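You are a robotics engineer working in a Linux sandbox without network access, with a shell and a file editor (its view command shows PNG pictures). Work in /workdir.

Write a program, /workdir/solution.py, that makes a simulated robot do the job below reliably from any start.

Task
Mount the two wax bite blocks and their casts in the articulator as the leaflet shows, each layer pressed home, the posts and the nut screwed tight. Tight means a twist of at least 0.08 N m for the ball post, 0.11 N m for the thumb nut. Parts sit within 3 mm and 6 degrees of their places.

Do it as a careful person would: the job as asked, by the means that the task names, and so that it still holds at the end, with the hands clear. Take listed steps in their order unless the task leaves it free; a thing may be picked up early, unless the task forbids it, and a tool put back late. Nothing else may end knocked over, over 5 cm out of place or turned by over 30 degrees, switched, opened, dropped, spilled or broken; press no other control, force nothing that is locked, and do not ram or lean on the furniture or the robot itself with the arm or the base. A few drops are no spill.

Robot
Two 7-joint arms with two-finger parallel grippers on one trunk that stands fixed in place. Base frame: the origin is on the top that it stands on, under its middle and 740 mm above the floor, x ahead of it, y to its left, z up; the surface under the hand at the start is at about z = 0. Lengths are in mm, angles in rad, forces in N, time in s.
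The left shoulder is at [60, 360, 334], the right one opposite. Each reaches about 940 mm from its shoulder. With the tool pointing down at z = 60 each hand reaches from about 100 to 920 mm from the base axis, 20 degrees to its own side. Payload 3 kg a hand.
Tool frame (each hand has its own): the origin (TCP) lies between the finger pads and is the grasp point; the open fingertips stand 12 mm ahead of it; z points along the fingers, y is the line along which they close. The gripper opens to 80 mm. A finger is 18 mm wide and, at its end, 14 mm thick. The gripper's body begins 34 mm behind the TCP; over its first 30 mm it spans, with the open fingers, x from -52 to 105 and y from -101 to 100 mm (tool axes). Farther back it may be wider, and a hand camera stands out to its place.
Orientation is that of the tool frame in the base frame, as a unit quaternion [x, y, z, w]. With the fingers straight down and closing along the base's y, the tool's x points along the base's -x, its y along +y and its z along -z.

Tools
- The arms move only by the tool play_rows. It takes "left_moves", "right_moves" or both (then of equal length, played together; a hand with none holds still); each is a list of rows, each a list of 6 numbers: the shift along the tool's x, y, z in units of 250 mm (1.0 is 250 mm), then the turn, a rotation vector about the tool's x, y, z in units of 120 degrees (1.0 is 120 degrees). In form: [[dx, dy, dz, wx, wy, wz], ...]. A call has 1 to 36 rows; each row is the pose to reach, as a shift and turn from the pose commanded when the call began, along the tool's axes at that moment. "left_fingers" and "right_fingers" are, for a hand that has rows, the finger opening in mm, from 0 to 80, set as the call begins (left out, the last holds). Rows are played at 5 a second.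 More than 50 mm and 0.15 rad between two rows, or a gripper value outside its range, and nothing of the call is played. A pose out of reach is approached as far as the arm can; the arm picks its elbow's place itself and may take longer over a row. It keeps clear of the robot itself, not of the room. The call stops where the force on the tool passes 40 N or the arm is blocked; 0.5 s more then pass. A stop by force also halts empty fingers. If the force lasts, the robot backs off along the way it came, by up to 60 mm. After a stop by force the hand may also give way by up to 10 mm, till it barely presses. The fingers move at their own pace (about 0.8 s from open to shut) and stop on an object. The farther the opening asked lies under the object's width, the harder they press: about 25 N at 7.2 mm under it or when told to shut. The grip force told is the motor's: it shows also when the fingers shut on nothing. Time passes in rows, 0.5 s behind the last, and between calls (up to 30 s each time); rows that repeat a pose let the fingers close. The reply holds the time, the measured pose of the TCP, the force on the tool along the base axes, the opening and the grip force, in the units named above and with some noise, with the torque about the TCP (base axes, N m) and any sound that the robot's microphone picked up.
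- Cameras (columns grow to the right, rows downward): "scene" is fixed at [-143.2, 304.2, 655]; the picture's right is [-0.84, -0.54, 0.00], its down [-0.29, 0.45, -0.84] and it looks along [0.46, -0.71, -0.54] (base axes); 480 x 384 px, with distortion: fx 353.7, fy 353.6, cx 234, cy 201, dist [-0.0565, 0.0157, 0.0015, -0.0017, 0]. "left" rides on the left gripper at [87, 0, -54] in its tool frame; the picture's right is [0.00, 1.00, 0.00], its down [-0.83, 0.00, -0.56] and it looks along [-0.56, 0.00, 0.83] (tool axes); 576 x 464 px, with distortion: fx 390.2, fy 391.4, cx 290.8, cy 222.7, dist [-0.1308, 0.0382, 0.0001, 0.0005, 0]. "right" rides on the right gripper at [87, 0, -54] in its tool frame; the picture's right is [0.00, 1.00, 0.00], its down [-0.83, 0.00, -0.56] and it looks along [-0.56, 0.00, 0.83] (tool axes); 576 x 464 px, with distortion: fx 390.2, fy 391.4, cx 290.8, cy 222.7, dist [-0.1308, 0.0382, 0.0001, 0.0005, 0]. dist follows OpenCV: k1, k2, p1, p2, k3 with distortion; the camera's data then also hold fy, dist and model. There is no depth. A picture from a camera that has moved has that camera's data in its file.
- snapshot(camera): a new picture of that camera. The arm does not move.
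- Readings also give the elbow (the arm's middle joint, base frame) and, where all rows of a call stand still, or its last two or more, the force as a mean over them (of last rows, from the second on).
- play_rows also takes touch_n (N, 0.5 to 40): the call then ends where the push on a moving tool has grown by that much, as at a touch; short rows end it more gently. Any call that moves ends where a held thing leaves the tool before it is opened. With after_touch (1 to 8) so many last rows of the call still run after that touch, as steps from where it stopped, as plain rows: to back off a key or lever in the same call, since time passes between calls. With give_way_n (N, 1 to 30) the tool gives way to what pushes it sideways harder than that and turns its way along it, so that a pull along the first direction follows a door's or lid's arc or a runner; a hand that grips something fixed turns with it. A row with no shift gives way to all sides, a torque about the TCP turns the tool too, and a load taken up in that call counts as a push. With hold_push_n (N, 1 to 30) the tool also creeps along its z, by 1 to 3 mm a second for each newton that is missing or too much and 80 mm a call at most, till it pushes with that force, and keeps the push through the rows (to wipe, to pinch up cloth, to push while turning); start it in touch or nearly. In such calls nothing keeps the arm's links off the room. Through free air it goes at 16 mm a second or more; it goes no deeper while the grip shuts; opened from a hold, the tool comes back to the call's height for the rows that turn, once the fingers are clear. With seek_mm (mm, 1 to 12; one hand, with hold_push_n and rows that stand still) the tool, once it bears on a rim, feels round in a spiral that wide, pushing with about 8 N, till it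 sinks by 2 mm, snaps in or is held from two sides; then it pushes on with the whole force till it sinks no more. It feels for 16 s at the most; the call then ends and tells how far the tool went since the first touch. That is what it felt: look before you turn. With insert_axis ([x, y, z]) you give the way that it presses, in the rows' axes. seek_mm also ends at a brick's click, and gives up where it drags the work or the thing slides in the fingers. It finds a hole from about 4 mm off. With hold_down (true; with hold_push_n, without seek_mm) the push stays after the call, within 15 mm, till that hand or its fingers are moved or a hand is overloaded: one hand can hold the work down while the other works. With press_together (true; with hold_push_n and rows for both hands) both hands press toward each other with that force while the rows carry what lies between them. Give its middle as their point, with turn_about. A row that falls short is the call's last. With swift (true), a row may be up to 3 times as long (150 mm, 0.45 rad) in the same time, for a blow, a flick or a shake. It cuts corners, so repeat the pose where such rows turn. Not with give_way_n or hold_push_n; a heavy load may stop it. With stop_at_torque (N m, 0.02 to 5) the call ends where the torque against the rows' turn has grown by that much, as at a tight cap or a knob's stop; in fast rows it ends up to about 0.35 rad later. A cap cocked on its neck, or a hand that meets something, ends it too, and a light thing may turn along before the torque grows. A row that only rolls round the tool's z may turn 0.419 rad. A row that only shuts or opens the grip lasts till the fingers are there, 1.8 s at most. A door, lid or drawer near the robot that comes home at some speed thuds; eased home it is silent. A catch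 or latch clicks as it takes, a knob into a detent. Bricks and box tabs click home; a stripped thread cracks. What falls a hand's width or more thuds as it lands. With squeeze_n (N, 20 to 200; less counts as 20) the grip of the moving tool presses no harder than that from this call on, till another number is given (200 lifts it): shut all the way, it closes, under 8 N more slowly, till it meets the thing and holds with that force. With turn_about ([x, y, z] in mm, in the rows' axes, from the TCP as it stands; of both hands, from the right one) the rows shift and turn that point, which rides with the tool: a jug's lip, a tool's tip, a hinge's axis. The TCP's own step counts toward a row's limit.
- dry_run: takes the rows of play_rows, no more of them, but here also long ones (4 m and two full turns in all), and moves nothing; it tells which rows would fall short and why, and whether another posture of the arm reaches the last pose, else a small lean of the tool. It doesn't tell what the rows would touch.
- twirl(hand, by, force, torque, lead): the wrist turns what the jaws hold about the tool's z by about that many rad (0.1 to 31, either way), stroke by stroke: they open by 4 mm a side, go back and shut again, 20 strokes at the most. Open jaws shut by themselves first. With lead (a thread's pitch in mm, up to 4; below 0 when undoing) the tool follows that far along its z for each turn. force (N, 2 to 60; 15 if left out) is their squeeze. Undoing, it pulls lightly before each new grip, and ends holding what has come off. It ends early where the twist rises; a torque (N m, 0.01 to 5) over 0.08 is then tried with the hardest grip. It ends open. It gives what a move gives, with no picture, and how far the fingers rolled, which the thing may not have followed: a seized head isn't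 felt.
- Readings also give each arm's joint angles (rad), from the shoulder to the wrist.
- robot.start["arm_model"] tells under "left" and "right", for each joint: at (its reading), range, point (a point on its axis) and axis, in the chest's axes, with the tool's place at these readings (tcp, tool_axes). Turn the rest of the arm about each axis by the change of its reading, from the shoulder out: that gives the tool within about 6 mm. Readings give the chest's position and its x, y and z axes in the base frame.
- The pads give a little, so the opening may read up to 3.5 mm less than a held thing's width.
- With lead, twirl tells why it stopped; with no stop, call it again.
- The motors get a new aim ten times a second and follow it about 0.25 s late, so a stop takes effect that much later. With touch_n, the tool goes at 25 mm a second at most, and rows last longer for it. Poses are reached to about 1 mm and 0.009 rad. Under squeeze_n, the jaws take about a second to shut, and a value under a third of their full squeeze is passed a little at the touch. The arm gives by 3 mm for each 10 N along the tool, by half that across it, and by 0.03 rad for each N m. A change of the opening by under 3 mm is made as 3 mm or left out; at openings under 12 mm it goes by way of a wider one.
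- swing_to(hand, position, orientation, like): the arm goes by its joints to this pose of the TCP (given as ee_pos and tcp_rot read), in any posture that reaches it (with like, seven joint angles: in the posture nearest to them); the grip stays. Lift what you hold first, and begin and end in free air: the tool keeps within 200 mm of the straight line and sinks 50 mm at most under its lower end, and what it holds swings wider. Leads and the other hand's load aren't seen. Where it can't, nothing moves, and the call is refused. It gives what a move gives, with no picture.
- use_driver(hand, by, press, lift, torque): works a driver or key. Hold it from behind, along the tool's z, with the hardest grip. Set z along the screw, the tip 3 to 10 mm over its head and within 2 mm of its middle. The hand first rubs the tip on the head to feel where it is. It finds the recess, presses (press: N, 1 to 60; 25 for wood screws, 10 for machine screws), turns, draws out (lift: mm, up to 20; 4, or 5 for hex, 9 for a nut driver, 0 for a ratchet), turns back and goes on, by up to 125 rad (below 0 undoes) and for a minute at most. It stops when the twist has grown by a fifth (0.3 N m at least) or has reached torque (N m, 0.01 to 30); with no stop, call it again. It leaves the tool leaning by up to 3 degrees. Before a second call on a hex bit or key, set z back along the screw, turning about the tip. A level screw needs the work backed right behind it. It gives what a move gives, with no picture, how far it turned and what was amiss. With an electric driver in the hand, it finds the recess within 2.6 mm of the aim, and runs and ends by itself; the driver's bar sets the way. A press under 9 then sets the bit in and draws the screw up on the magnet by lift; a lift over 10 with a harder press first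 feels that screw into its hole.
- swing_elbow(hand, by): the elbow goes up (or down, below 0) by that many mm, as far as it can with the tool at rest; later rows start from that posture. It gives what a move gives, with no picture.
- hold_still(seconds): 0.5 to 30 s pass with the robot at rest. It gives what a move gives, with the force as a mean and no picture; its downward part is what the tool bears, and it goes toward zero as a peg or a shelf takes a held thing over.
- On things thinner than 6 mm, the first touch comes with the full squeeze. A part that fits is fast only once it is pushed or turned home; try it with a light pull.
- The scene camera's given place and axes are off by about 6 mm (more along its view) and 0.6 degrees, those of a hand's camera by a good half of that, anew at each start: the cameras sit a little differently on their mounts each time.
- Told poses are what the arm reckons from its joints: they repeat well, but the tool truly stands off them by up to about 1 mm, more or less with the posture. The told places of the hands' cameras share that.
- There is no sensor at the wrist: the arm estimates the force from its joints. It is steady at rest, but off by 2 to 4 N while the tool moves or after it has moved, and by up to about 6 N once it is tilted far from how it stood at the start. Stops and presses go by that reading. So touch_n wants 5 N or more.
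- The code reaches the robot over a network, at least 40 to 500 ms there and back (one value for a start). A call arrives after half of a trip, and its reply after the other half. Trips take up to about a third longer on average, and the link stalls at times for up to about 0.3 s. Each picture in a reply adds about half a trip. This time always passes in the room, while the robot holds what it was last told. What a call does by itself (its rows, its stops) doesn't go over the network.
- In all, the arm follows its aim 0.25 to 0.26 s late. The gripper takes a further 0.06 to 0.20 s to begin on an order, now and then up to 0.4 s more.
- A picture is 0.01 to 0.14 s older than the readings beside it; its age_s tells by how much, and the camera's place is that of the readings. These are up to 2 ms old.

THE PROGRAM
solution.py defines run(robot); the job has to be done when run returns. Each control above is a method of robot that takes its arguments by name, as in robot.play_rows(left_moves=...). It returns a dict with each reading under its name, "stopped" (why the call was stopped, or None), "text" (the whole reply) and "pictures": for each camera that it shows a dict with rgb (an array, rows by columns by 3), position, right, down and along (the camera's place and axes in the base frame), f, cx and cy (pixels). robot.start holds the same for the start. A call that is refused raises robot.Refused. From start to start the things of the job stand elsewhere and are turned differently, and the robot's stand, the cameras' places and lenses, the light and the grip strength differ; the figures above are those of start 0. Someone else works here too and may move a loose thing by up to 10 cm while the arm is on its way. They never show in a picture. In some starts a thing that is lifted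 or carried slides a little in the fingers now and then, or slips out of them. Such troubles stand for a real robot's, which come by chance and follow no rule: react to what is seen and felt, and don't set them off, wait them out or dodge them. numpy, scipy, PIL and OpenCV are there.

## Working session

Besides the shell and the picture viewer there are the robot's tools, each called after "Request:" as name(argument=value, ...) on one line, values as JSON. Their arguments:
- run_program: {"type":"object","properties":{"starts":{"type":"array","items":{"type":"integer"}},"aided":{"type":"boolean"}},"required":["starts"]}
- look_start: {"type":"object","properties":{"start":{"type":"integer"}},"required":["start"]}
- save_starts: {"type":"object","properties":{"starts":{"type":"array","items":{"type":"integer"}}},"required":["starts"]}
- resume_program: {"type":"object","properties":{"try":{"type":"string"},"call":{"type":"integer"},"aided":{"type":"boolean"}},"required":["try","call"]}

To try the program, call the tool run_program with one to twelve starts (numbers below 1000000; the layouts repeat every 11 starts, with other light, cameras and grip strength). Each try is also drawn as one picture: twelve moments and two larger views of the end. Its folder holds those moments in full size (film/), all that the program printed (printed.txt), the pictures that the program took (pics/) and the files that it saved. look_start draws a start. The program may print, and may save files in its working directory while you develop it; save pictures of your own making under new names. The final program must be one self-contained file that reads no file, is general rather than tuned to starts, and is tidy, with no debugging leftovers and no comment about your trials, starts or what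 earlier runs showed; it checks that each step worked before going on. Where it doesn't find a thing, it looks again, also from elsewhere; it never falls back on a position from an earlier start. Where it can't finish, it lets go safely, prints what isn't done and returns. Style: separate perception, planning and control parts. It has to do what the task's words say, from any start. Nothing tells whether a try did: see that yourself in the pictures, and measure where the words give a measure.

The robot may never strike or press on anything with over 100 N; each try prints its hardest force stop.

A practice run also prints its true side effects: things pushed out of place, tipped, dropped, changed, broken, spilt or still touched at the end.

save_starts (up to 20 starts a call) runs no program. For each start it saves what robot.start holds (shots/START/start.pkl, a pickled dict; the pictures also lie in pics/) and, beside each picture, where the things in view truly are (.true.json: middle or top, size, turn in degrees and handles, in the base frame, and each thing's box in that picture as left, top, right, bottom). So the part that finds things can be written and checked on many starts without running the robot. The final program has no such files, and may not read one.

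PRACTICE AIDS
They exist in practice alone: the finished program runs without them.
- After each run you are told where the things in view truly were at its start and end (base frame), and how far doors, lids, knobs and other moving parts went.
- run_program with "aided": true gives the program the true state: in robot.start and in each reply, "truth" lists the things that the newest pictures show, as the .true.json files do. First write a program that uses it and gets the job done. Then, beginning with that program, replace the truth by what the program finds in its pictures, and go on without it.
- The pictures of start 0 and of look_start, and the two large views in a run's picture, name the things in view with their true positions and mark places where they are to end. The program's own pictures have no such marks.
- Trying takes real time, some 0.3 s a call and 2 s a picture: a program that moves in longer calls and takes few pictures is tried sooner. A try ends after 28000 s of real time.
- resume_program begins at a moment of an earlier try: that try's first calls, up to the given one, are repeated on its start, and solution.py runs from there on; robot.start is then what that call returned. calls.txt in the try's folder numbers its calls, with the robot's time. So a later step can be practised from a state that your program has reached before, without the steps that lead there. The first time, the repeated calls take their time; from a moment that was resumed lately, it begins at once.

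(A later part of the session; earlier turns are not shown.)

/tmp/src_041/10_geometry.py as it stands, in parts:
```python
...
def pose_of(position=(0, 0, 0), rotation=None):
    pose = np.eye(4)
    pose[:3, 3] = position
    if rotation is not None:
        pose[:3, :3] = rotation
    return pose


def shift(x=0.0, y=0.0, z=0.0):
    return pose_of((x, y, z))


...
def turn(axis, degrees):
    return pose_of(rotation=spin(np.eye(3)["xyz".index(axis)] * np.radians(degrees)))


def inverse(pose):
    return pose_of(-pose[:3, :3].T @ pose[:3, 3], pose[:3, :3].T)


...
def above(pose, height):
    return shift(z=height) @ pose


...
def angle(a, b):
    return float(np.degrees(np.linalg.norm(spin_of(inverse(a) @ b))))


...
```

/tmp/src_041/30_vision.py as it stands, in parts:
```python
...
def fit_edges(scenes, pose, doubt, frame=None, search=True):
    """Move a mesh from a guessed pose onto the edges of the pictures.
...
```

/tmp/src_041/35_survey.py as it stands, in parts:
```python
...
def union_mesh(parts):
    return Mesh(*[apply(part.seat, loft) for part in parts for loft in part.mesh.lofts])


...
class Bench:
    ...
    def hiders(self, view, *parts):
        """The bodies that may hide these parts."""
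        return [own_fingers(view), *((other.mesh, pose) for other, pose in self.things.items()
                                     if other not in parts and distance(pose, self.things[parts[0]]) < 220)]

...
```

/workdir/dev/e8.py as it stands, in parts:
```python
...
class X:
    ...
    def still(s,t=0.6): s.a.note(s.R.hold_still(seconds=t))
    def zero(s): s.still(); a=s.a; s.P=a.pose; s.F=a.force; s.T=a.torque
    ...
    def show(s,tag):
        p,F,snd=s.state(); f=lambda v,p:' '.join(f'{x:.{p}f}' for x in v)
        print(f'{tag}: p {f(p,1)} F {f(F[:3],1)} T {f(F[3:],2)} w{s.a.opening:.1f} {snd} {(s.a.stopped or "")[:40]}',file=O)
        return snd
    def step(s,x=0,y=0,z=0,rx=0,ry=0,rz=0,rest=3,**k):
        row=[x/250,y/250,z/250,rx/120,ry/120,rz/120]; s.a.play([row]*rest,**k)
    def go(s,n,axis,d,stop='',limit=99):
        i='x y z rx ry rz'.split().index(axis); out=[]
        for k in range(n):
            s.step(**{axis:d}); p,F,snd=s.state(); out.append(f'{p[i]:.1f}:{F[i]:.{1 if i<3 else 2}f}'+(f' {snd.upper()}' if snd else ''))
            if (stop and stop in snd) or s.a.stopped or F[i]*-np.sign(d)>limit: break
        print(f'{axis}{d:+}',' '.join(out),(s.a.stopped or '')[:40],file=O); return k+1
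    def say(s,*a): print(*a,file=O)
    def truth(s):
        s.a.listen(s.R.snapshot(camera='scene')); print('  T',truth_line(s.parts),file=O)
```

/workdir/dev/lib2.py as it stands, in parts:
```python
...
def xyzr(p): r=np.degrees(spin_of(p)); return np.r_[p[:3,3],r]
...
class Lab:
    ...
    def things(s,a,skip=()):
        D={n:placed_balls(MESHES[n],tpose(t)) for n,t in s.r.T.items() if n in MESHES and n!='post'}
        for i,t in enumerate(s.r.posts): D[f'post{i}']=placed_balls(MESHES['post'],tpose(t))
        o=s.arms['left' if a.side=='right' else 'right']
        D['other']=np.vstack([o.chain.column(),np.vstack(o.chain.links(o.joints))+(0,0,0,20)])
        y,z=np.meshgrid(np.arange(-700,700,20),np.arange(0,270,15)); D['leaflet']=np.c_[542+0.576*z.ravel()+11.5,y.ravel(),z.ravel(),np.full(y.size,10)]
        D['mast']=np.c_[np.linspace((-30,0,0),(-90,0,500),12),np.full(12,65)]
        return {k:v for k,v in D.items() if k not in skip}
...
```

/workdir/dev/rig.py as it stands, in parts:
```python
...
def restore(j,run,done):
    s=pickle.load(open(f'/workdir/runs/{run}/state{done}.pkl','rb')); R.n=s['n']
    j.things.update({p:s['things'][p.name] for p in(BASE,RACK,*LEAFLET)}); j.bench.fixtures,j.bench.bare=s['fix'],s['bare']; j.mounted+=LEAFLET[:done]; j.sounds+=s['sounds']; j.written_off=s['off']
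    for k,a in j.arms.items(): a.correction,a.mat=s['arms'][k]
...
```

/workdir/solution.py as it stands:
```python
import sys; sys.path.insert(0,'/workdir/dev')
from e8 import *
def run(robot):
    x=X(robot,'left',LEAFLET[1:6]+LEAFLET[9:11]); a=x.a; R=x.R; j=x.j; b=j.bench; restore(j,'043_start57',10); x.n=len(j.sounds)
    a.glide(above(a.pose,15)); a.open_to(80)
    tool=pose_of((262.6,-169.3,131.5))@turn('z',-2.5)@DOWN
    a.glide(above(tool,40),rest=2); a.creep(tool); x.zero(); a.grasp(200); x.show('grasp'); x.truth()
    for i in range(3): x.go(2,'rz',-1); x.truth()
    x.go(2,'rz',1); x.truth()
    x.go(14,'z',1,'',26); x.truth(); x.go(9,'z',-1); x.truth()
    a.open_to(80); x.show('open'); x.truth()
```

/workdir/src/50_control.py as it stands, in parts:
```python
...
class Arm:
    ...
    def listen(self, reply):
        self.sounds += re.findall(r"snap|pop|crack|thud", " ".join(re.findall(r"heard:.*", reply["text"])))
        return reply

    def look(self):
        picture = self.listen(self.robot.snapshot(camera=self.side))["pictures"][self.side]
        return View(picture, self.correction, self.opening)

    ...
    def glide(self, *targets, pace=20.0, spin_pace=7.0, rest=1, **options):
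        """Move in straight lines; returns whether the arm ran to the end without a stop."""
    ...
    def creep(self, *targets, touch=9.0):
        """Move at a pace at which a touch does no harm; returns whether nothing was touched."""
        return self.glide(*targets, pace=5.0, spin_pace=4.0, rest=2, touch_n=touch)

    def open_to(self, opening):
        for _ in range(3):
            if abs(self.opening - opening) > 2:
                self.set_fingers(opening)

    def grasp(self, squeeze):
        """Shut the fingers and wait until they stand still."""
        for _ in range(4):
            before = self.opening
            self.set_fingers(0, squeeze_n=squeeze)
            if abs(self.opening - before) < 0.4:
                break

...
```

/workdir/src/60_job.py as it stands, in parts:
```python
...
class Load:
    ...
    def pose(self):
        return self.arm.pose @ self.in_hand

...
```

Request:
resume_program(try="059_start57", call=569, aided=true)

```text
start 57: the program ran to its end; ended at 1331 s after 45 calls; force stops 1, the hardest at 54 N; side effects: none; picture: runs/060_start57/film.png
truly, at the start (base frame, mm): articulator base middle [259.0, -172.0, 12.0], turned -89.0 degrees; articulator top arm middle [475.0, -162.0, 9.0], turned 0.0 degrees; incisal pin middle [359.0, -383.0, 69.0], turned -85.0 degrees; white-topped mounting plate middle [151.0, -41.0, 13.0], turned -83.0 degrees; horseshoe master cast middle [329.0, -13.0, 14.0], turned -83.0 degrees; horseshoe bite block middle [450.0, -10.0, 10.0], turned -72.0 degrees; palate bite block middle [179.0, -301.0, 10.0], turned -105.0 degrees; keyed master cast middle [315.0, -300.0, 13.0], turned -74.0 degrees; blue-topped mounting plate middle [469.0, -296.0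, 19.0], turned -90.0 degrees; ball post middle [252.0, -393.0, 64.0], turned 95.0 degrees; ball post middle [307.0, -387.0, 64.0], turned 95.0 degrees; incisal table middle [250.0, 11.0, 7.0], turned 70.0 degrees; thumb nut middle [364.0, 63.0, 8.0], turned 88.0 degrees; orange towel middle [251.0, -583.0, 18.0], its own corners [[272.0, -569.0, 3.0], [321.0, -685.0, 12.0], [185.0, -613.0, 6.0], [235.0, -440.0, 3.0]], 34% lying open; bite leaflet middle [648.0, -182.0, 133.0], turned -89.0 degrees; post holder middle [307.0, -387.0, 17.0], turned -85.0 degrees
truly, at the end (base frame, mm): articulator base middle [258.0, -170.0, 12.0], turned -89.0 degrees; articulator top arm middle [260.0, -169.0, 128.0], turned -89.0 degrees; incisal pin middle [358.0, -383.0, 69.0], turned -85.0 degrees; white-topped mounting plate middle [263.0, -170.0, 26.0], turned -89.0 degrees; horseshoe master cast middle [262.0, -169.0, 47.0], turned -89.0 degrees; horseshoe bite block middle [257.0, -169.0, 63.0], turned -89.0 degrees; palate bite block middle [257.0, -169.0, 84.0], turned -87.0 degrees; keyed master cast middle [262.0, -169.0, 100.0], turned -87.0 degrees; blue-topped mounting plate middle [263.0, -169.0, 126.0], turned -87.0 degrees; ball post middle [328.0, -218.0, 71.0], turned -2.0 degrees; ball post middle [326.0, -118.0, 71.0], turned -14.0 degrees; incisal table middle [195.0, -171.0, 21.0], turned 1.0 degrees; thumb nut middle [263.0, -169.0, 148.0], turned -176.0 degrees; post holder middle [307.0, -387.0, 17.0], turned -85.0 degrees; blue stone cast middle [244.0, 130.0, 11.0], turned -95.0 degrees; waxed lower denture middle [340.0, 130.0, 11.0], turned -84.0 degrees
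```

```bash
cd /workdir; cat runs/060_start57/x.txt | cut -c1-220
```

```text
grasp: p -0.3 0.0 -0.1 -0.2 0.6 -0.1 F -0.2 -0.4 0.1 T 0.02 0.02 0.07 w69.1  
  T horc -1,0,-0 y0 | horb -1,-0,-0 y-4 | palb -1,-0,-0 y-4 | keyc 0,-0,-0 y-4 | blup 0,-0,-1 y-4 | topa 1,-1,-1 y0 | thun 0,-0,4
rz-1 -1.0:0.08 -2.1:0.02 
  T horc -1,0,-0 y0 | horb -1,-0,-0 y-4 | palb -1,-0,-0 y-2 | keyc 0,-0,-0 y-2 | blup 0,-0,-1 y-2 | topa 1,-1,-1 y0 | thun 0,-1,4
rz-1 -2.9:0.01 -3.9:-0.03 
  T horc -1,0,-0 y0 | horb -1,-0,-0 y-4 | palb -1,-0,-0 y0 | keyc 0,-0,-0 y0 | blup 0,-0,-1 y0 | topa 0,-1,-1 y0 | thun 0,-1,4
rz-1 -4.9:0.01 -6.0:-0.04 
  T horc -1,0,-0 y0 | horb -1,-0,-0 y-4 | palb 0,-0,-0 y2 | keyc -1,0,-0 y2 | blup -1,0,-1 y2 | topa 0,-1,-1 y0 | thun -1,0,4
rz+1 -5.2:0.00 -4.1:-0.07 
  T horc -1,0,-0 y0 | horb -1,-0,-0 y-4 | palb -0,-0,-0 y0 | keyc 0,-0,-0 y0 | blup 0,-1,-1 y0 | topa -1,-0,-1 y0 | thun 0,-1,4
z+1 -0.1:-2.2 -0.1:-4.4 -0.1:-6.6 -0.1:-8.9 -0.1:-11.0 -0.1:-13.2 0.9:-13.3 POP 1.5:-14.3 2.3:-15.6 3.0:-15.5 3.4:-1.7 SNAP stopped in row 3 (left hand): the force 
  T horc -1,0,-0 y0 | horb -1,-0,-1 y-3 | palb -0,-0,-0 y-1 | keyc 0,-0,-1 y-1 | blup 0,-0,-1 y-1 | topa 0,-1,-2 y0 t1 | thun 0,-0,4
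z-1 2.4:2.3 1.6:2.4 0.9:1.9 -0.2:1.6 -0.9:0.7 -1.7:0.7 -3.8:4.7 -4.4:5.2 -5.3:4.5 
  T horc -1,0,-0 y0 | horb -0,-1,7 y-3 | palb -0,-1,8 y-1 | keyc 0,-0,8 y-1 | blup 0,-0,7 y-1 | topa 0,-1,7 y0 | thun 0,-0,12
open: p -0.5 -0.7 -6.2 -0.2 0.5 -4.1 F 1.1 -0.2 0.6 T -0.10 -0.28 -0.24 w80.0  
  T horc -1,0,-0 y0 | horb -1,-0,-1 y0 | palb -1,-0,-0 y2 | keyc -1,0,-0 y2 | blup -1,0,-1 y2 | topa -1,-0,-2 y0 t1 | thun -1,0,4
```

```bash
cd /workdir; python3 - <<'E'
s=open('solution.py').read()
s=s.replace("x.go(14,'z',1,'',26); x.truth(); x.go(9,'z',-1); x.truth()\n    a.open_to(80); x.show('open'); x.truth()","""x.go(5,'z',1); raw(x)
    for i in range(7):
        x.step(z=1); x.show('z'); raw(x)
        if a.stopped: x.say(R.last['text'][-600:]); break""")
s+='''
def raw(x):
    x.a.listen(x.R.snapshot(camera='scene')); T=x.R.T
    x.say('   ',' | '.join(f"{T[k]['centre'][0]:.0f},{T[k]['centre'][1]:.0f} {T[k]['foot_top_z'][0]:.0f}-{T[k]['foot_top_z'][1]:.0f} y{T[k]['yaw']:.0f} t{T[k]['tilt']}" for k in [p.kind for p in LEAFLET[:6]]))
'''
open('solution.py','w').write(s)
E
```

```text
(no output)
```

Request:
resume_program(try="059_start57", call=569, aided=true)

```text
start 57: the program ran to its end; ended at 1316 s after 37 calls; force stops 1, the hardest at 61 N; side effects: ar up plate is still touched; picture: runs/061_start57/film.png
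truly, at the start (base frame, mm): articulator base middle [259.0, -172.0, 12.0], turned -89.0 degrees; articulator top arm middle [475.0, -162.0, 9.0], turned 0.0 degrees; incisal pin middle [359.0, -383.0, 69.0], turned -85.0 degrees; white-topped mounting plate middle [151.0, -41.0, 13.0], turned -83.0 degrees; horseshoe master cast middle [329.0, -13.0, 14.0], turned -83.0 degrees; horseshoe bite block middle [450.0, -10.0, 10.0], turned -72.0 degrees; palate bite block middle [179.0, -301.0, 10.0], turned -105.0 degrees; keyed master cast middle [315.0, -300.0, 13.0], turned -74.0 degrees; blue-topped mounting plate middle [469.0, -296.0, 19.0], turned -90.0 degrees; ball post middle [252.0, -393.0, 64.0], turned 95.0 degrees; ball post middle [307.0, -387.0, 64.0], turned 95.0 degrees; incisal table middle [250.0, 11.0, 7.0], turned 70.0 degrees; thumb nut middle [364.0, 63.0, 8.0], turned 88.0 degrees; orange towel middle [251.0, -583.0, 18.0], its own corners [[272.0, -569.0, 3.0], [321.0, -685.0, 12.0], [185.0, -613.0, 6.0], [235.0, -440.0, 3.0]], 34% lying open; bite leaflet middle [648.0, -182.0, 133.0], turned -89.0 degrees; post holder middle [307.0, -387.0, 17.0], turned -85.0 degrees
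truly, at the end (base frame, mm): articulator base middle [258.0, -170.0, 12.0], turned -89.0 degrees; articulator top arm middle [260.0, -170.0, 128.0], turned -89.0 degrees; incisal pin middle [358.0, -383.0, 69.0], turned -85.0 degrees; white-topped mounting plate middle [263.0, -170.0, 26.0], turned -89.0 degrees; horseshoe master cast middle [262.0, -169.0, 47.0], turned -89.0 degrees; horseshoe bite block middle [257.0, -169.0, 64.0], turned -92.0 degrees; palate bite block middle [257.0, -170.0, 85.0], turned -90.0 degrees; keyed master cast middle [262.0, -170.0, 100.0], turned -90.0 degrees; blue-topped mounting plate middle [263.0, -170.0, 127.0], turned -90.0 degrees; ball post middle [328.0, -218.0, 71.0], turned -2.0 degrees; ball post middle [326.0, -118.0, 71.0], turned -14.0 degrees; incisal table middle [195.0, -171.0, 21.0], turned 1.0 degrees; thumb nut middle [263.0, -170.0, 149.0], turned -179.0 degrees; post holder middle [307.0, -387.0, 17.0], turned -85.0 degrees; blue stone cast middle [244.0, 130.0, 11.0], turned -95.0 degrees; waxed lower denture middle [340.0, 130.0, 11.0], turned -84.0 degrees
```

```bash
cd /workdir; tail -n +11 runs/061_start57/x.txt | cut -c1-260
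```

```text
z+1 -0.1:-2.9 -0.1:-5.0 -0.1:-7.2 -0.1:-9.4 -0.1:-11.7 
    263,-170 13-38 y-89 t0 | 262,-169 33-61 y-89 t0 | 257,-169 54-74 y-93 t0 | 257,-169 74-95 y-89 t0 | 262,-169 87-113 y-89 t0 | 263,-169 108-145 y-89 t0
z: p -0.2 -0.6 -0.1 -0.5 0.6 -4.0 F 3.7 4.3 -13.9 T -0.13 -0.29 -0.05 w69.1  
    263,-170 13-38 y-89 t0 | 262,-169 33-61 y-89 t0 | 257,-169 54-74 y-93 t0 | 257,-169 74-95 y-89 t0 | 262,-170 87-113 y-89 t0 | 263,-170 108-145 y-89 t0
z: p -0.4 -0.9 0.7 -0.3 0.3 -4.0 F 5.2 6.5 -28.5 T -0.07 -0.49 -0.04 w69.1 pop 
    263,-170 13-38 y-89 t0 | 262,-169 33-61 y-89 t0 | 257,-169 53-74 y-92 t0 | 257,-170 74-95 y-89 t0 | 262,-170 86-113 y-89 t0 | 263,-170 108-145 y-89 t0
z: p -0.4 -1.0 1.4 -0.1 0.3 -3.9 F 3.7 1.8 -13.4 T -0.11 -0.34 -0.03 w69.1  
    263,-170 13-38 y-89 t0 | 262,-169 33-61 y-89 t0 | 257,-170 53-74 y-92 t0 | 257,-170 74-95 y-90 t0 | 262,-170 86-113 y-89 t0 | 263,-170 108-145 y-89 t0
z: p -0.0 -0.5 2.8 -0.1 0.3 -4.0 F 2.4 3.1 -14.0 T -0.29 -0.22 -0.12 w69.1 pop 
    263,-170 13-38 y-89 t0 | 262,-169 33-61 y-89 t0 | 257,-169 53-74 y-92 t0 | 256,-169 74-95 y-90 t0 | 262,-169 86-113 y-90 t0 | 262,-170 108-145 y-90 t0
z: p -0.3 -0.5 3.3 -0.3 0.5 -3.9 F 1.1 0.3 -4.2 T -0.18 -0.12 0.02 w69.1 snap stopped in row 3 (left hand): the force 
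    263,-170 13-38 y-89 t0 | 262,-169 33-61 y-89 t0 | 257,-169 54-74 y-92 t0 | 257,-170 74-95 y-90 t0 | 262,-170 87-113 y-90 t0 | 263,-170 108-146 y-90 t0
taken
```

```bash
cd /workdir; cat > solution.py <<'E'
import sys; sys.path.insert(0,'/workdir/dev')
from e8 import *
def run(robot):
    x=X(robot,'left',LEAFLET[0:4]); a=x.a; R=x.R; j=x.j; b=j.bench; restore(j,'043_start57',10); x.n=len(j.sounds)
    B=pose_of((262.6,-169.5,0))@turn('z',-89)
    a.grasp(200); x.zero(); x.go(6,'z',-.7); a.glide(above(a.pose,40),pace=5); x.show('up'); x.truth()
    P=a.pose; a.glide(shift(-20,170,0)@P,pace=10); x.show('aside'); a.creep(above(a.pose,-130),touch=6); x.show('down'); a.open_to(50); x.show('open'); a.glide(P@shift(0,0,-30)@shift(20,170,0),P)
    H=LEAFLET[2]; C=LEAFLET[1]
    g=H.grips[0]; yaw=min(g.turns,key=lambda y:angle(P,B@g.pose(y,0))); tool=B@H.seat@g.pose(yaw,0); a.open_to(24)
    a.glide(above(tool,90)); a.creep(tool); a.grasp(200); x.show('grasp horb'); x.zero(); x.go(8,'z',-.6); x.truth()
    a.glide(above(a.pose,90)); a.glide(shift(-90,0,0)@a.pose); a.open_to(28); x.show('dropped')
    g=C.push; yaw=min(g.turns,key=lambda y:angle(P,B@g.pose(y,0))); tool=B@C.seat@g.pose(yaw,0)
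    a.glide(above(tool,100)); a.creep(above(tool,3)); x.zero(); x.go(22,'z',1,'',27); x.truth(); x.go(8,'z',-2); x.truth()
E
```

```text
(no output)
```

Request:
resume_program(try="059_start57", call=569, aided=true)

```text
start 57: the program ran to its end; ended at 1377 s after 61 calls; force stops 0; side effects: none; picture: runs/062_start57/film.png
truly, at the start (base frame, mm): articulator base middle [259.0, -172.0, 12.0], turned -89.0 degrees; articulator top arm middle [475.0, -162.0, 9.0], turned 0.0 degrees; incisal pin middle [359.0, -383.0, 69.0], turned -85.0 degrees; white-topped mounting plate middle [151.0, -41.0, 13.0], turned -83.0 degrees; horseshoe master cast middle [329.0, -13.0, 14.0], turned -83.0 degrees; horseshoe bite block middle [450.0, -10.0, 10.0], turned -72.0 degrees; palate bite block middle [179.0, -301.0, 10.0], turned -105.0 degrees; keyed master cast middle [315.0, -300.0, 13.0], turned -74.0 degrees; blue-topped mounting plate middle [469.0, -296.0, 19.0], turned -90.0 degrees; ball post middle [252.0, -393.0, 64.0], turned 95.0 degrees; ball post middle [307.0, -387.0, 64.0], turned 95.0 degrees; incisal table middle [250.0, 11.0, 7.0], turned 70.0 degrees; thumb nut middle [364.0, 63.0, 8.0], turned 88.0 degrees; orange towel middle [251.0, -583.0, 18.0], its own corners [[272.0, -569.0, 3.0], [321.0, -685.0, 12.0], [185.0, -613.0, 6.0], [235.0, -440.0, 3.0]], 34% lying open; bite leaflet middle [648.0, -182.0, 133.0], turned -89.0 degrees; post holder middle [307.0, -387.0, 17.0], turned -85.0 degrees
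truly, at the end (base frame, mm): articulator base middle [258.0, -170.0, 12.0], turned -89.0 degrees; articulator top arm middle [240.0, -1.0, 53.0], turned -89.0 degrees; incisal pin middle [358.0, -383.0, 69.0], turned -85.0 degrees; white-topped mounting plate middle [263.0, -170.0, 26.0], turned -89.0 degrees; horseshoe master cast middle [262.0, -170.0, 47.0], turned -88.0 degrees; horseshoe bite block middle [164.0, -192.0, 13.0], turned -54.0 degrees; palate bite block middle [236.0, 0.0, 10.0], turned -93.0 degrees; keyed master cast middle [241.0, 0.0, 26.0], turned -93.0 degrees; blue-topped mounting plate middle [242.0, 0.0, 52.0], turned -93.0 degrees; ball post middle [328.0, -218.0, 71.0], turned -2.0 degrees; ball post middle [326.0, -118.0, 71.0], turned -14.0 degrees; incisal table middle [195.0, -171.0, 21.0], turned 1.0 degrees; thumb nut middle [242.0, 0.0, 74.0], turned 178.0 degrees; post holder middle [307.0, -387.0, 17.0], turned -85.0 degrees; blue stone cast middle [244.0, 130.0, 11.0], turned -95.0 degrees; waxed lower denture middle [340.0, 130.0, 11.0], turned -84.0 degrees
```

```bash
cd /workdir; cat runs/062_start57/x.txt | cut -c1-300
```

```text
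z-0.7 0.0:0.0 -0.1:2.7 -0.1:2.9 -1.2:3.9 -1.9:5.3 -1.9:5.3 
up: p -0.7 -0.4 -43.3 0.0 0.0 0.0 F -0.1 1.2 5.6 T 0.36 -0.09 -0.01 w23.4  
  T whip 0,-0,-0 y0 | horc -1,0,-0 y0 | horb -1,-0,-0 y-4 | palb -1,-0,43 y-4
aside: p -43.1 165.2 -43.4 0.0 0.0 0.0 F -0.7 0.2 4.0 T 0.35 -0.33 -0.03 w23.4  
down: p -41.2 165.5 74.0 0.0 0.0 0.0 F 0.5 0.8 3.6 T 0.44 -0.22 0.03 w23.4  stopped in row 25 (left hand): the force
open: p -42.1 166.0 74.2 0.0 0.0 0.0 F 0.7 1.1 1.3 T 0.44 -0.28 -0.05 w50.6  
grasp horb: p 3.6 -20.4 83.2 -0.3 0.6 35.9 F 1.7 -0.1 2.2 T 0.44 -0.49 0.53 w10.2  
z-0.6 -1.3:-0.3 POP -1.3:-0.4 -2.2:0.0 -2.2:0.1 -3.2:-0.7 -3.1:-0.6 -4.3:-0.7 -5.0:-1.0 
  T whip 0,-0,-0 y0 | horc -1,0,-0 y0 | horb 0,-1,4 y1 | palb -170,-18,-74 y-4
dropped: p 87.3 -22.5 -95.0 0.1 -0.1 -0.8 F -0.9 0.5 -2.0 T -0.26 0.34 -0.79 w28.2 thud 
z+1 1.3:-0.1 2.1:0.6 2.1:-1.6 2.1:-3.8 2.2:-6.1 2.2:-8.4 2.2:-10.7 2.2:-13.1 2.2:-15.4 2.3:-17.7 2.3:-20.1 2.3:-22.4 2.3:-25.0 2.3:-27.2 
  T whip 0,-0,-0 y0 | horc 0,-0,-0 y1 | horb 22,-93,-56 y36 t7 | palb -170,-18,-74 y-4
z-2 2.0:-22.5 2.0:-18.0 1.9:-13.2 1.9:-8.6 1.9:-3.9 1.8:0.6 0.5:0.4 -1.8:1.1 
  T whip 0,-0,-0 y0 | horc 0,-0,-0 y1 | horb 22,-93,-56 y35 t7 | palb -170,-18,-74 y-4
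```

```bash
cd /workdir; tail -1 runs/058_start57/calls.txt; cat > solution.py <<'E'
import sys; sys.path.insert(0,'/workdir/dev')
from e8 import *
def run(robot):
    x=X(robot,'left',LEAFLET[1:6]); a=x.a; R=x.R; j=x.j; b=j.bench; restore(j,'043_start57',10); x.n=len(j.sounds)
    B=pose_of((262.6,-169.5,0))@turn('z',-89)
    a.grasp(200); x.zero(); x.go(8,'z',-.7); a.glide(above(a.pose,40),pace=5); x.show('up'); x.truth()
    P=a.pose; a.glide(shift(-20,170,0)@P,pace=10); x.show('aside'); a.creep(above(a.pose,-130),touch=6); x.show('down'); a.open_to(50); x.show('open')
    T=R.T['thumb nut']; x.say(T); Q=a.pose; a.glide(above(Q,30)); a.open_to(9); a.creep(above(Q,0),touch=5); x.show('on nut'); x.zero(); x.go(22,'z',1,'',30); x.go(8,'z',-2); a.glide(above(Q,150)); x.show('left')
    a.glide(P)
    H=LEAFLET[2]
    g=H.grips[0]; yaw=min(g.turns,key=lambda y:angle(P,B@g.pose(y,0))); tool=B@H.seat@g.pose(yaw,0); a.open_to(24)
    a.glide(above(tool,90)); a.creep(tool); a.grasp(200); x.show('grasp horb'); x.zero(); x.go(8,'z',-.6); x.truth()
E
```

```text
561 1475.9 s snapshot
```

Request:
resume_program(try="058_start57", call=561, aided=true)

```text
start 57: the program ran to its end; ended at 1573 s after 57 calls; force stops 0; side effects: none; picture: runs/063_start57/film.png
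truly, at the start (base frame, mm): articulator base middle [259.0, -172.0, 12.0], turned -89.0 degrees; articulator top arm middle [475.0, -162.0, 9.0], turned 0.0 degrees; incisal pin middle [359.0, -383.0, 69.0], turned -85.0 degrees; white-topped mounting plate middle [151.0, -41.0, 13.0], turned -83.0 degrees; horseshoe master cast middle [329.0, -13.0, 14.0], turned -83.0 degrees; horseshoe bite block middle [450.0, -10.0, 10.0], turned -72.0 degrees; palate bite block middle [179.0, -301.0, 10.0], turned -105.0 degrees; keyed master cast middle [315.0, -300.0, 13.0], turned -74.0 degrees; blue-topped mounting plate middle [469.0, -296.0, 19.0], turned -90.0 degrees; ball post middle [252.0, -393.0, 64.0], turned 95.0 degrees; ball post middle [307.0, -387.0, 64.0], turned 95.0 degrees; incisal table middle [250.0, 11.0, 7.0], turned 70.0 degrees; thumb nut middle [364.0, 63.0, 8.0], turned 88.0 degrees; orange towel middle [251.0, -583.0, 18.0], its own corners [[272.0, -569.0, 3.0], [321.0, -685.0, 12.0], [185.0, -613.0, 6.0], [235.0, -440.0, 3.0]], 34% lying open; bite leaflet middle [648.0, -182.0, 133.0], turned -89.0 degrees; post holder middle [307.0, -387.0, 17.0], turned -85.0 degrees
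truly, at the end (base frame, mm): articulator base middle [258.0, -170.0, 12.0], turned -89.0 degrees; articulator top arm middle [242.0, -2.0, 74.0], turned -88.0 degrees; incisal pin middle [358.0, -383.0, 69.0], turned -85.0 degrees; white-topped mounting plate middle [263.0, -170.0, 26.0], turned -89.0 degrees; horseshoe master cast middle [262.0, -170.0, 47.0], turned -88.0 degrees; horseshoe bite block middle [239.0, -1.0, 10.0], turned -92.0 degrees; palate bite block middle [239.0, -1.0, 31.0], turned -92.0 degrees; keyed master cast middle [244.0, -1.0, 47.0], turned -92.0 degrees; blue-topped mounting plate middle [245.0, -1.0, 73.0], turned -92.0 degrees; ball post middle [329.0, -218.0, 71.0], turned -2.0 degrees; ball post middle [326.0, -118.0, 71.0], turned -14.0 degrees; incisal table middle [195.0, -171.0, 21.0], turned 1.0 degrees; thumb nut middle [245.0, -1.0, 90.0], turned 169.0 degrees; post holder middle [307.0, -387.0, 17.0], turned -85.0 degrees; blue stone cast middle [244.0, 130.0, 11.0], turned -95.0 degrees; waxed lower denture middle [340.0, 130.0, 11.0], turned -84.0 degrees
```

```bash
cd /workdir; cat runs/063_start57/x.txt | cut -c1-300
```

```text
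z-0.7 -0.6:1.7 -1.4:1.0 -2.0:4.1 -2.1:4.0 -3.0:3.7 -3.8:3.5 -4.8:3.5 -5.5:3.8 
up: p -0.7 -0.4 -45.1 -0.0 -0.0 -0.1 F 0.0 -0.9 4.9 T -0.20 -0.01 -0.01 w23.4  
  T horc 0,-0,-0 y1 | horb -0,1,44 y-3 t1 | palb -0,1,45 y-3 t1 | keyc 0,1,45 y-3 t1 | blup 0,1,44 y-3 t1
aside: p -16.6 170.1 -45.8 -0.0 -0.0 -0.1 F -0.3 -0.9 4.0 T -0.34 0.03 -0.04 w23.4  
down: p -16.2 170.5 53.0 -0.0 -0.0 -0.1 F -0.7 -1.4 2.2 T -0.20 -0.08 -0.34 w23.4  stopped in row 22 (left hand): the force
open: p -16.1 170.6 53.0 -0.0 -0.0 -0.1 F -0.7 -1.7 -0.6 T -0.19 -0.12 -0.34 w50.6  
{'name': 'thumb nut', 'centre': [244.0, 0.0, 90.0], 'size': [26.0, 26.0, 15.0], 'yaw': 169.0, 'tilt': 0, 'foot_top_z': [83.0, 98.0]}
on nut: p -15.9 170.5 42.7 -0.0 -0.0 -0.1 F 0.2 -0.2 -0.8 T -0.00 -0.09 -0.02 w8.3  stopped in row 6 (left hand): the force 
z+1 0.1:-3.0 0.1:-6.1 0.0:-8.9 0.1:-11.4 0.1:-14.9 0.1:-17.1 0.2:-20.0 0.0:-22.7 0.0:-25.6 0.0:-27.7 0.2:-30.9 
z-2 0.2:-25.4 0.1:-19.7 0.1:-14.6 -0.1:-9.0 -0.1:-3.8 -1.0:-0.5 -2.9:-0.9 -5.0:-0.3 
left: p -0.6 -0.3 -139.7 0.0 0.0 0.0 F -1.9 1.1 -0.2 T 0.11 0.24 -0.21 w8.3  
grasp horb: p 16.7 -190.7 34.4 0.0 0.7 26.0 F -0.4 -1.4 -0.1 T -0.09 0.05 -0.03 w0.0  
z-0.6 -1.2:0.5 -1.1:0.5 -1.9:0.3 -1.9:0.3 -3.0:-0.3 -3.9:0.1 -3.9:0.1 -5.1:-0.2 
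  T horc 0,-0,-0 y1 | horb -169,-15,-54 y-3 | palb -169,-15,-53 y-3 | keyc -169,-15,-53 y-3 | blup -169,-15,-54 y-3
```

```bash
cd /workdir; cat > solution.py <<'E'
import sys; sys.path.insert(0,'/workdir/dev')
from e8 import *
def run(robot):
    x=X(robot,'left',LEAFLET[1:6]+LEAFLET[9:10]); a=x.a; R=x.R; j=x.j; b=j.bench; restore(j,'043_start57',10); x.n=len(j.sounds)
    for up in (4,6,9):
        a.grasp(200); x.zero(); x.go(up,'z',-.7); x.truth(); x.go(up+8,'z',.6,'snap',9); x.truth(); a.open_to(36); x.show('open'); x.still(2); x.show('wait'); x.truth()
        if j.sounds.count('snap')-j.sounds.count('pop')>7: break
E
```

```text
(no output)
```

Request:
resume_program(try="058_start57", call=561, aided=true)

```text
start 57: the program ran to its end; ended at 1504 s after 19 calls; force stops 0; side effects: none; picture: runs/064_start57/film.png
truly, at the start (base frame, mm): articulator base middle [259.0, -172.0, 12.0], turned -89.0 degrees; articulator top arm middle [475.0, -162.0, 9.0], turned 0.0 degrees; incisal pin middle [359.0, -383.0, 69.0], turned -85.0 degrees; white-topped mounting plate middle [151.0, -41.0, 13.0], turned -83.0 degrees; horseshoe master cast middle [329.0, -13.0, 14.0], turned -83.0 degrees; horseshoe bite block middle [450.0, -10.0, 10.0], turned -72.0 degrees; palate bite block middle [179.0, -301.0, 10.0], turned -105.0 degrees; keyed master cast middle [315.0, -300.0, 13.0], turned -74.0 degrees; blue-topped mounting plate middle [469.0, -296.0, 19.0], turned -90.0 degrees; ball post middle [252.0, -393.0, 64.0], turned 95.0 degrees; ball post middle [307.0, -387.0, 64.0], turned 95.0 degrees; incisal table middle [250.0, 11.0, 7.0], turned 70.0 degrees; thumb nut middle [364.0, 63.0, 8.0], turned 88.0 degrees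; orange towel middle [251.0, -583.0, 18.0], its own corners [[272.0, -569.0, 3.0], [321.0, -685.0, 12.0], [185.0, -613.0, 6.0], [235.0, -440.0, 3.0]], 34% lying open; bite leaflet middle [648.0, -182.0, 133.0], turned -89.0 degrees; post holder middle [307.0, -387.0, 17.0], turned -85.0 degrees
truly, at the end (base frame, mm): articulator base middle [258.0, -170.0, 12.0], turned -89.0 degrees; articulator top arm middle [261.0, -171.0, 128.0], turned -88.0 degrees; incisal pin middle [358.0, -383.0, 69.0], turned -85.0 degrees; white-topped mounting plate middle [263.0, -170.0, 26.0], turned -89.0 degrees; horseshoe master cast middle [262.0, -170.0, 47.0], turned -88.0 degrees; horseshoe bite block middle [257.0, -170.0, 64.0], turned -91.0 degrees; palate bite block middle [257.0, -170.0, 85.0], turned -92.0 degrees; keyed master cast middle [263.0, -170.0, 100.0], turned -92.0 degrees; blue-topped mounting plate middle [264.0, -170.0, 127.0], turned -92.0 degrees; ball post middle [329.0, -218.0, 71.0], turned -2.0 degrees; ball post middle [326.0, -118.0, 71.0], turned -14.0 degrees; incisal table middle [195.0, -171.0, 21.0], turned 1.0 degrees; thumb nut middle [263.0, -170.0, 144.0], turned 169.0 degrees; post holder middle [307.0, -387.0, 17.0], turned -85.0 degrees; blue stone cast middle [244.0, 130.0, 11.0], turned -95.0 degrees; waxed lower denture middle [340.0, 130.0, 11.0], turned -84.0 degrees
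```

```bash
cd /workdir; cat runs/064_start57/x.txt | cut -c1-300
```

```text
z-0.7 -0.6:1.7 -1.4:1.0 -2.0:4.1 -2.1:4.0 
  T horc 0,-0,-0 y1 | horb -0,-0,1 y-3 | palb -0,-0,2 y-3 | keyc 0,1,2 y-3 | blup 0,-0,1 y-3 | topa 1,-1,1 y1
z+0.6 -2.1:3.9 -1.6:3.7 -1.6:3.6 -1.1:1.4 -0.8:0.8 -0.2:-2.8 SNAP 
  T horc 0,-0,-0 y1 | horb -0,-0,-0 y-2 | palb -0,-0,-0 y-3 | keyc 0,1,-0 y-3 | blup 0,1,-1 y-3 | topa 1,0,-1 y1
open: p -0.3 -0.4 0.8 -0.0 -0.0 -0.1 F -0.2 -0.6 -1.3 T -0.22 -0.04 -0.06 w36.5  
wait: p -0.3 -0.3 0.8 -0.0 -0.0 -0.1 F -0.2 -0.5 -1.3 T -0.23 -0.04 -0.06 w36.5  
  T horc 0,-0,-0 y1 | horb -0,-0,-0 y-2 | palb -0,-0,-0 y-3 | keyc 0,1,-0 y-3 | blup 0,1,-1 y-3 | topa 1,0,-1 y1
```

```bash
cd /workdir; cat > solution.py <<'E'
import sys; sys.path.insert(0,'/workdir/dev')
from e8 import *
def run(robot):
    x=X(robot,'left',LEAFLET[1:6]+LEAFLET[9:11]); a=x.a; R=x.R; j=x.j; b=j.bench; restore(j,'043_start57',10); x.n=len(j.sounds)
    f=lambda v,p=1:' '.join(f'{q:.{p}f}' for q in v)
    def meas():
        v=a.look(); B=j.things[BASE]; FIRM=[BASE,*LEAFLET[:2],*LEAFLET[6:9]]; UP=LEAFLET[3:6]
        ft=fit_edges([(v,union_mesh(FIRM),b.hiders(v,*FIRM))],B,(1.5,1.5,.7,.3,.3,.5),B@shift(z=140))
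        f2=fit_edges([(v,union_mesh(UP),b.hiders(v,*UP))],ft.pose,(1.5,1.5,.7,.5,.5,3),ft.pose@shift(z=110))
        x.say('  upper',f(xyzr(inverse(ft.pose@shift(z=120))@f2.pose@shift(z=120))),f's{ft.support:.2f} {f2.support:.2f} n{f2.count} sd',f(f2.spread,2),'base yaw',R.T['base']['yaw'],'nut yaw',R.T['thumb nut']['yaw'])
    a.glide(above(a.pose,15)); a.open_to(80)
    tool=pose_of((262.9,-169.6,131.5))@turn('z',-2)@DOWN
    a.glide(above(tool,70),rest=2); meas(); a.glide(above(tool,40),rest=2); meas(); a.creep(tool); meas(); x.zero(); a.grasp(200); x.show('grasp'); x.truth()
    x.go(4,'z',-.7); x.truth()
    for i in range(3): x.go(2,'rz',-1); x.truth(); meas()
    x.go(12,'z',.6,'',9); x.truth(); a.open_to(80); x.show('open'); x.truth(); meas()
E
```

```text
(no output)
```

Request:
resume_program(try="058_start57", call=561, aided=true)

```text
start 57: the program ran to its end; ended at 1530 s after 45 calls; force stops 0; side effects: none; picture: runs/065_start57/film.png
truly, at the start (base frame, mm): articulator base middle [259.0, -172.0, 12.0], turned -89.0 degrees; articulator top arm middle [475.0, -162.0, 9.0], turned 0.0 degrees; incisal pin middle [359.0, -383.0, 69.0], turned -85.0 degrees; white-topped mounting plate middle [151.0, -41.0, 13.0], turned -83.0 degrees; horseshoe master cast middle [329.0, -13.0, 14.0], turned -83.0 degrees; horseshoe bite block middle [450.0, -10.0, 10.0], turned -72.0 degrees; palate bite block middle [179.0, -301.0, 10.0], turned -105.0 degrees; keyed master cast middle [315.0, -300.0, 13.0], turned -74.0 degrees; blue-topped mounting plate middle [469.0, -296.0, 19.0], turned -90.0 degrees; ball post middle [252.0, -393.0, 64.0], turned 95.0 degrees; ball post middle [307.0, -387.0, 64.0], turned 95.0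 degrees; incisal table middle [250.0, 11.0, 7.0], turned 70.0 degrees; thumb nut middle [364.0, 63.0, 8.0], turned 88.0 degrees; orange towel middle [251.0, -583.0, 18.0], its own corners [[272.0, -569.0, 3.0], [321.0, -685.0, 12.0], [185.0, -613.0, 6.0], [235.0, -440.0, 3.0]], 34% lying open; bite leaflet middle [648.0, -182.0, 133.0], turned -89.0 degrees; post holder middle [307.0, -387.0, 17.0], turned -85.0 degrees
truly, at the end (base frame, mm): articulator base middle [258.0, -170.0, 12.0], turned -84.0 degrees; articulator top arm middle [261.0, -172.0, 128.0], turned -83.0 degrees; incisal pin middle [358.0, -383.0, 69.0], turned -85.0 degrees; white-topped mounting plate middle [263.0, -170.0, 26.0], turned -84.0 degrees; horseshoe master cast middle [262.0, -170.0, 47.0], turned -84.0 degrees; horseshoe bite block middle [256.0, -170.0, 64.0], turned -86.0 degrees; keyed master cast middle [262.0, -171.0, 100.0], turned -87.0 degrees; blue-topped mounting plate middle [263.0, -170.0, 127.0], turned -87.0 degrees; ball post middle [332.0, -213.0, 71.0], turned 2.0 degrees; ball post middle [321.0, -114.0, 71.0], turned -10.0 degrees; incisal table middle [195.0, -177.0, 21.0], turned 6.0 degrees; thumb nut middle [263.0, -171.0, 144.0], turned 174.0 degrees; post holder middle [307.0, -387.0, 17.0], turned -85.0 degrees; blue stone cast middle [244.0, 130.0, 11.0], turned -95.0 degrees; waxed lower denture middle [340.0, 130.0, 11.0], turned -84.0 degrees; knock-out disc middle [435.0, 130.0, 4.0], turned -90.0 degrees
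```

```bash
cd /workdir; cat runs/065_start57/x.txt | cut -c1-300
```

```text
  upper 0.0 -0.1 -0.0 0.3 0.2 -3.0 s0.68 0.80 n203 sd 0.06 0.11 0.14 0.23 0.23 0.34 base yaw -89.0 nut yaw 169.0
  upper 0.2 0.1 -0.8 0.5 0.1 -3.2 s0.59 0.80 n230 sd 0.05 0.10 0.10 0.18 0.17 0.30 base yaw -89.0 nut yaw 169.0
  upper 0.0 0.5 -1.0 0.6 0.1 -3.2 s0.72 0.73 n298 sd 0.03 0.08 0.06 0.12 0.11 0.28 base yaw -89.0 nut yaw 169.0
grasp: p 0.0 0.0 0.0 0.0 0.0 0.0 F 0.1 -0.0 -0.2 T -0.01 -0.01 -0.01 w69.1  
  T horc 0,-0,-0 y1 | horb -0,1,-1 y-3 | palb -0,1,-0 y-3 t1 | keyc 0,1,-0 y-3 t1 | blup 0,-0,-1 y-3 t1 | topa 1,0,-2 y1 t1 | thun 0,-0,-1 t1
z-0.7 0.0:-0.1 -0.0:2.7 -1.7:1.8 -1.8:2.4 
  T horc 0,-0,-0 y1 | horb -0,-0,1 y-3 | palb -0,-0,1 y-3 | keyc 0,1,1 y-3 | blup 0,-0,0 y-3 | topa 1,-1,0 y1 | thun 0,-0,0
rz-1 -0.3:0.23 -1.4:0.40 
  T horc 0,-0,0 y0 | horb -0,-0,1 y-2 | palb -0,-0,1 y-3 | keyc 0,1,1 y-3 | blup 1,1,2 y-3 | topa 2,0,0 y2 | thun 1,1,2
  upper 0.8 0.7 0.5 0.2 0.4 -2.7 s0.64 0.72 n310 sd 0.03 0.08 0.06 0.12 0.10 0.28 base yaw -88.0 nut yaw 170.0
rz-1 -1.9:0.51 -2.9:0.63 
  T horc -1,0,0 y0 | horb -0,-0,1 y-3 | palb -0,-0,2 y-3 | keyc 0,-0,2 y-3 | blup 0,-0,2 y-3 | topa 1,-1,0 y1 | thun 0,-0,2
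  upper 3.1 2.7 0.8 0.1 0.5 -0.3 s0.37 0.65 n317 sd 0.03 0.08 0.06 0.12 0.10 0.29 base yaw -86.0 nut yaw 172.0
rz-1 -4.1:0.54 -5.0:0.56 
  T horc 0,-0,0 y0 | horb 1,-0,1 y-3 | palb 1,-0,2 y-3 | keyc 0,-0,2 y-3 | blup 2,-0,2 y-3 | topa 2,0,0 y1 | thun 2,-0,2
  upper 4.8 -0.2 1.8 -0.2 0.1 1.8 s0.21 0.61 n320 sd 0.03 0.09 0.06 0.12 0.10 0.30 base yaw -84.0 nut yaw 174.0
z+0.6 -1.9:3.0 -1.7:2.4 -1.3:-0.2 -1.1:0.5 -0.9:-0.7 -0.5:-1.2 -0.4:-3.5 -0.4:-3.3 -0.3:-6.1 -0.3:-6.3 -0.5:-9.2 SNAP 
  T horc 0,-0,0 y0 | horb -0,-1,0 y-2 | palb 1,-0,0 y-3 | keyc 1,-0,-0 y-3 | blup 2,-0,-0 y-3 | topa 2,0,-0 y1 | thun 2,-0,-0
open: p 0.4 -0.6 -0.6 -0.1 -0.1 -5.4 F -0.2 1.4 1.2 T -0.01 0.07 -0.04 w80.0  
  T horc 0,-0,0 y0 | horb -0,-1,0 y-2 | palb 1,-0,0 y-3 | keyc 1,-0,-0 y-3 | blup 1,-0,-0 y-3 | topa 2,0,-0 y1 | thun 2,-0,-0
  upper 1.9 0.0 -0.0 0.2 -0.7 3.3 s0.18 0.61 n315 sd 0.03 0.08 0.06 0.13 0.10 0.31 base yaw -84.0 nut yaw 174.0
```

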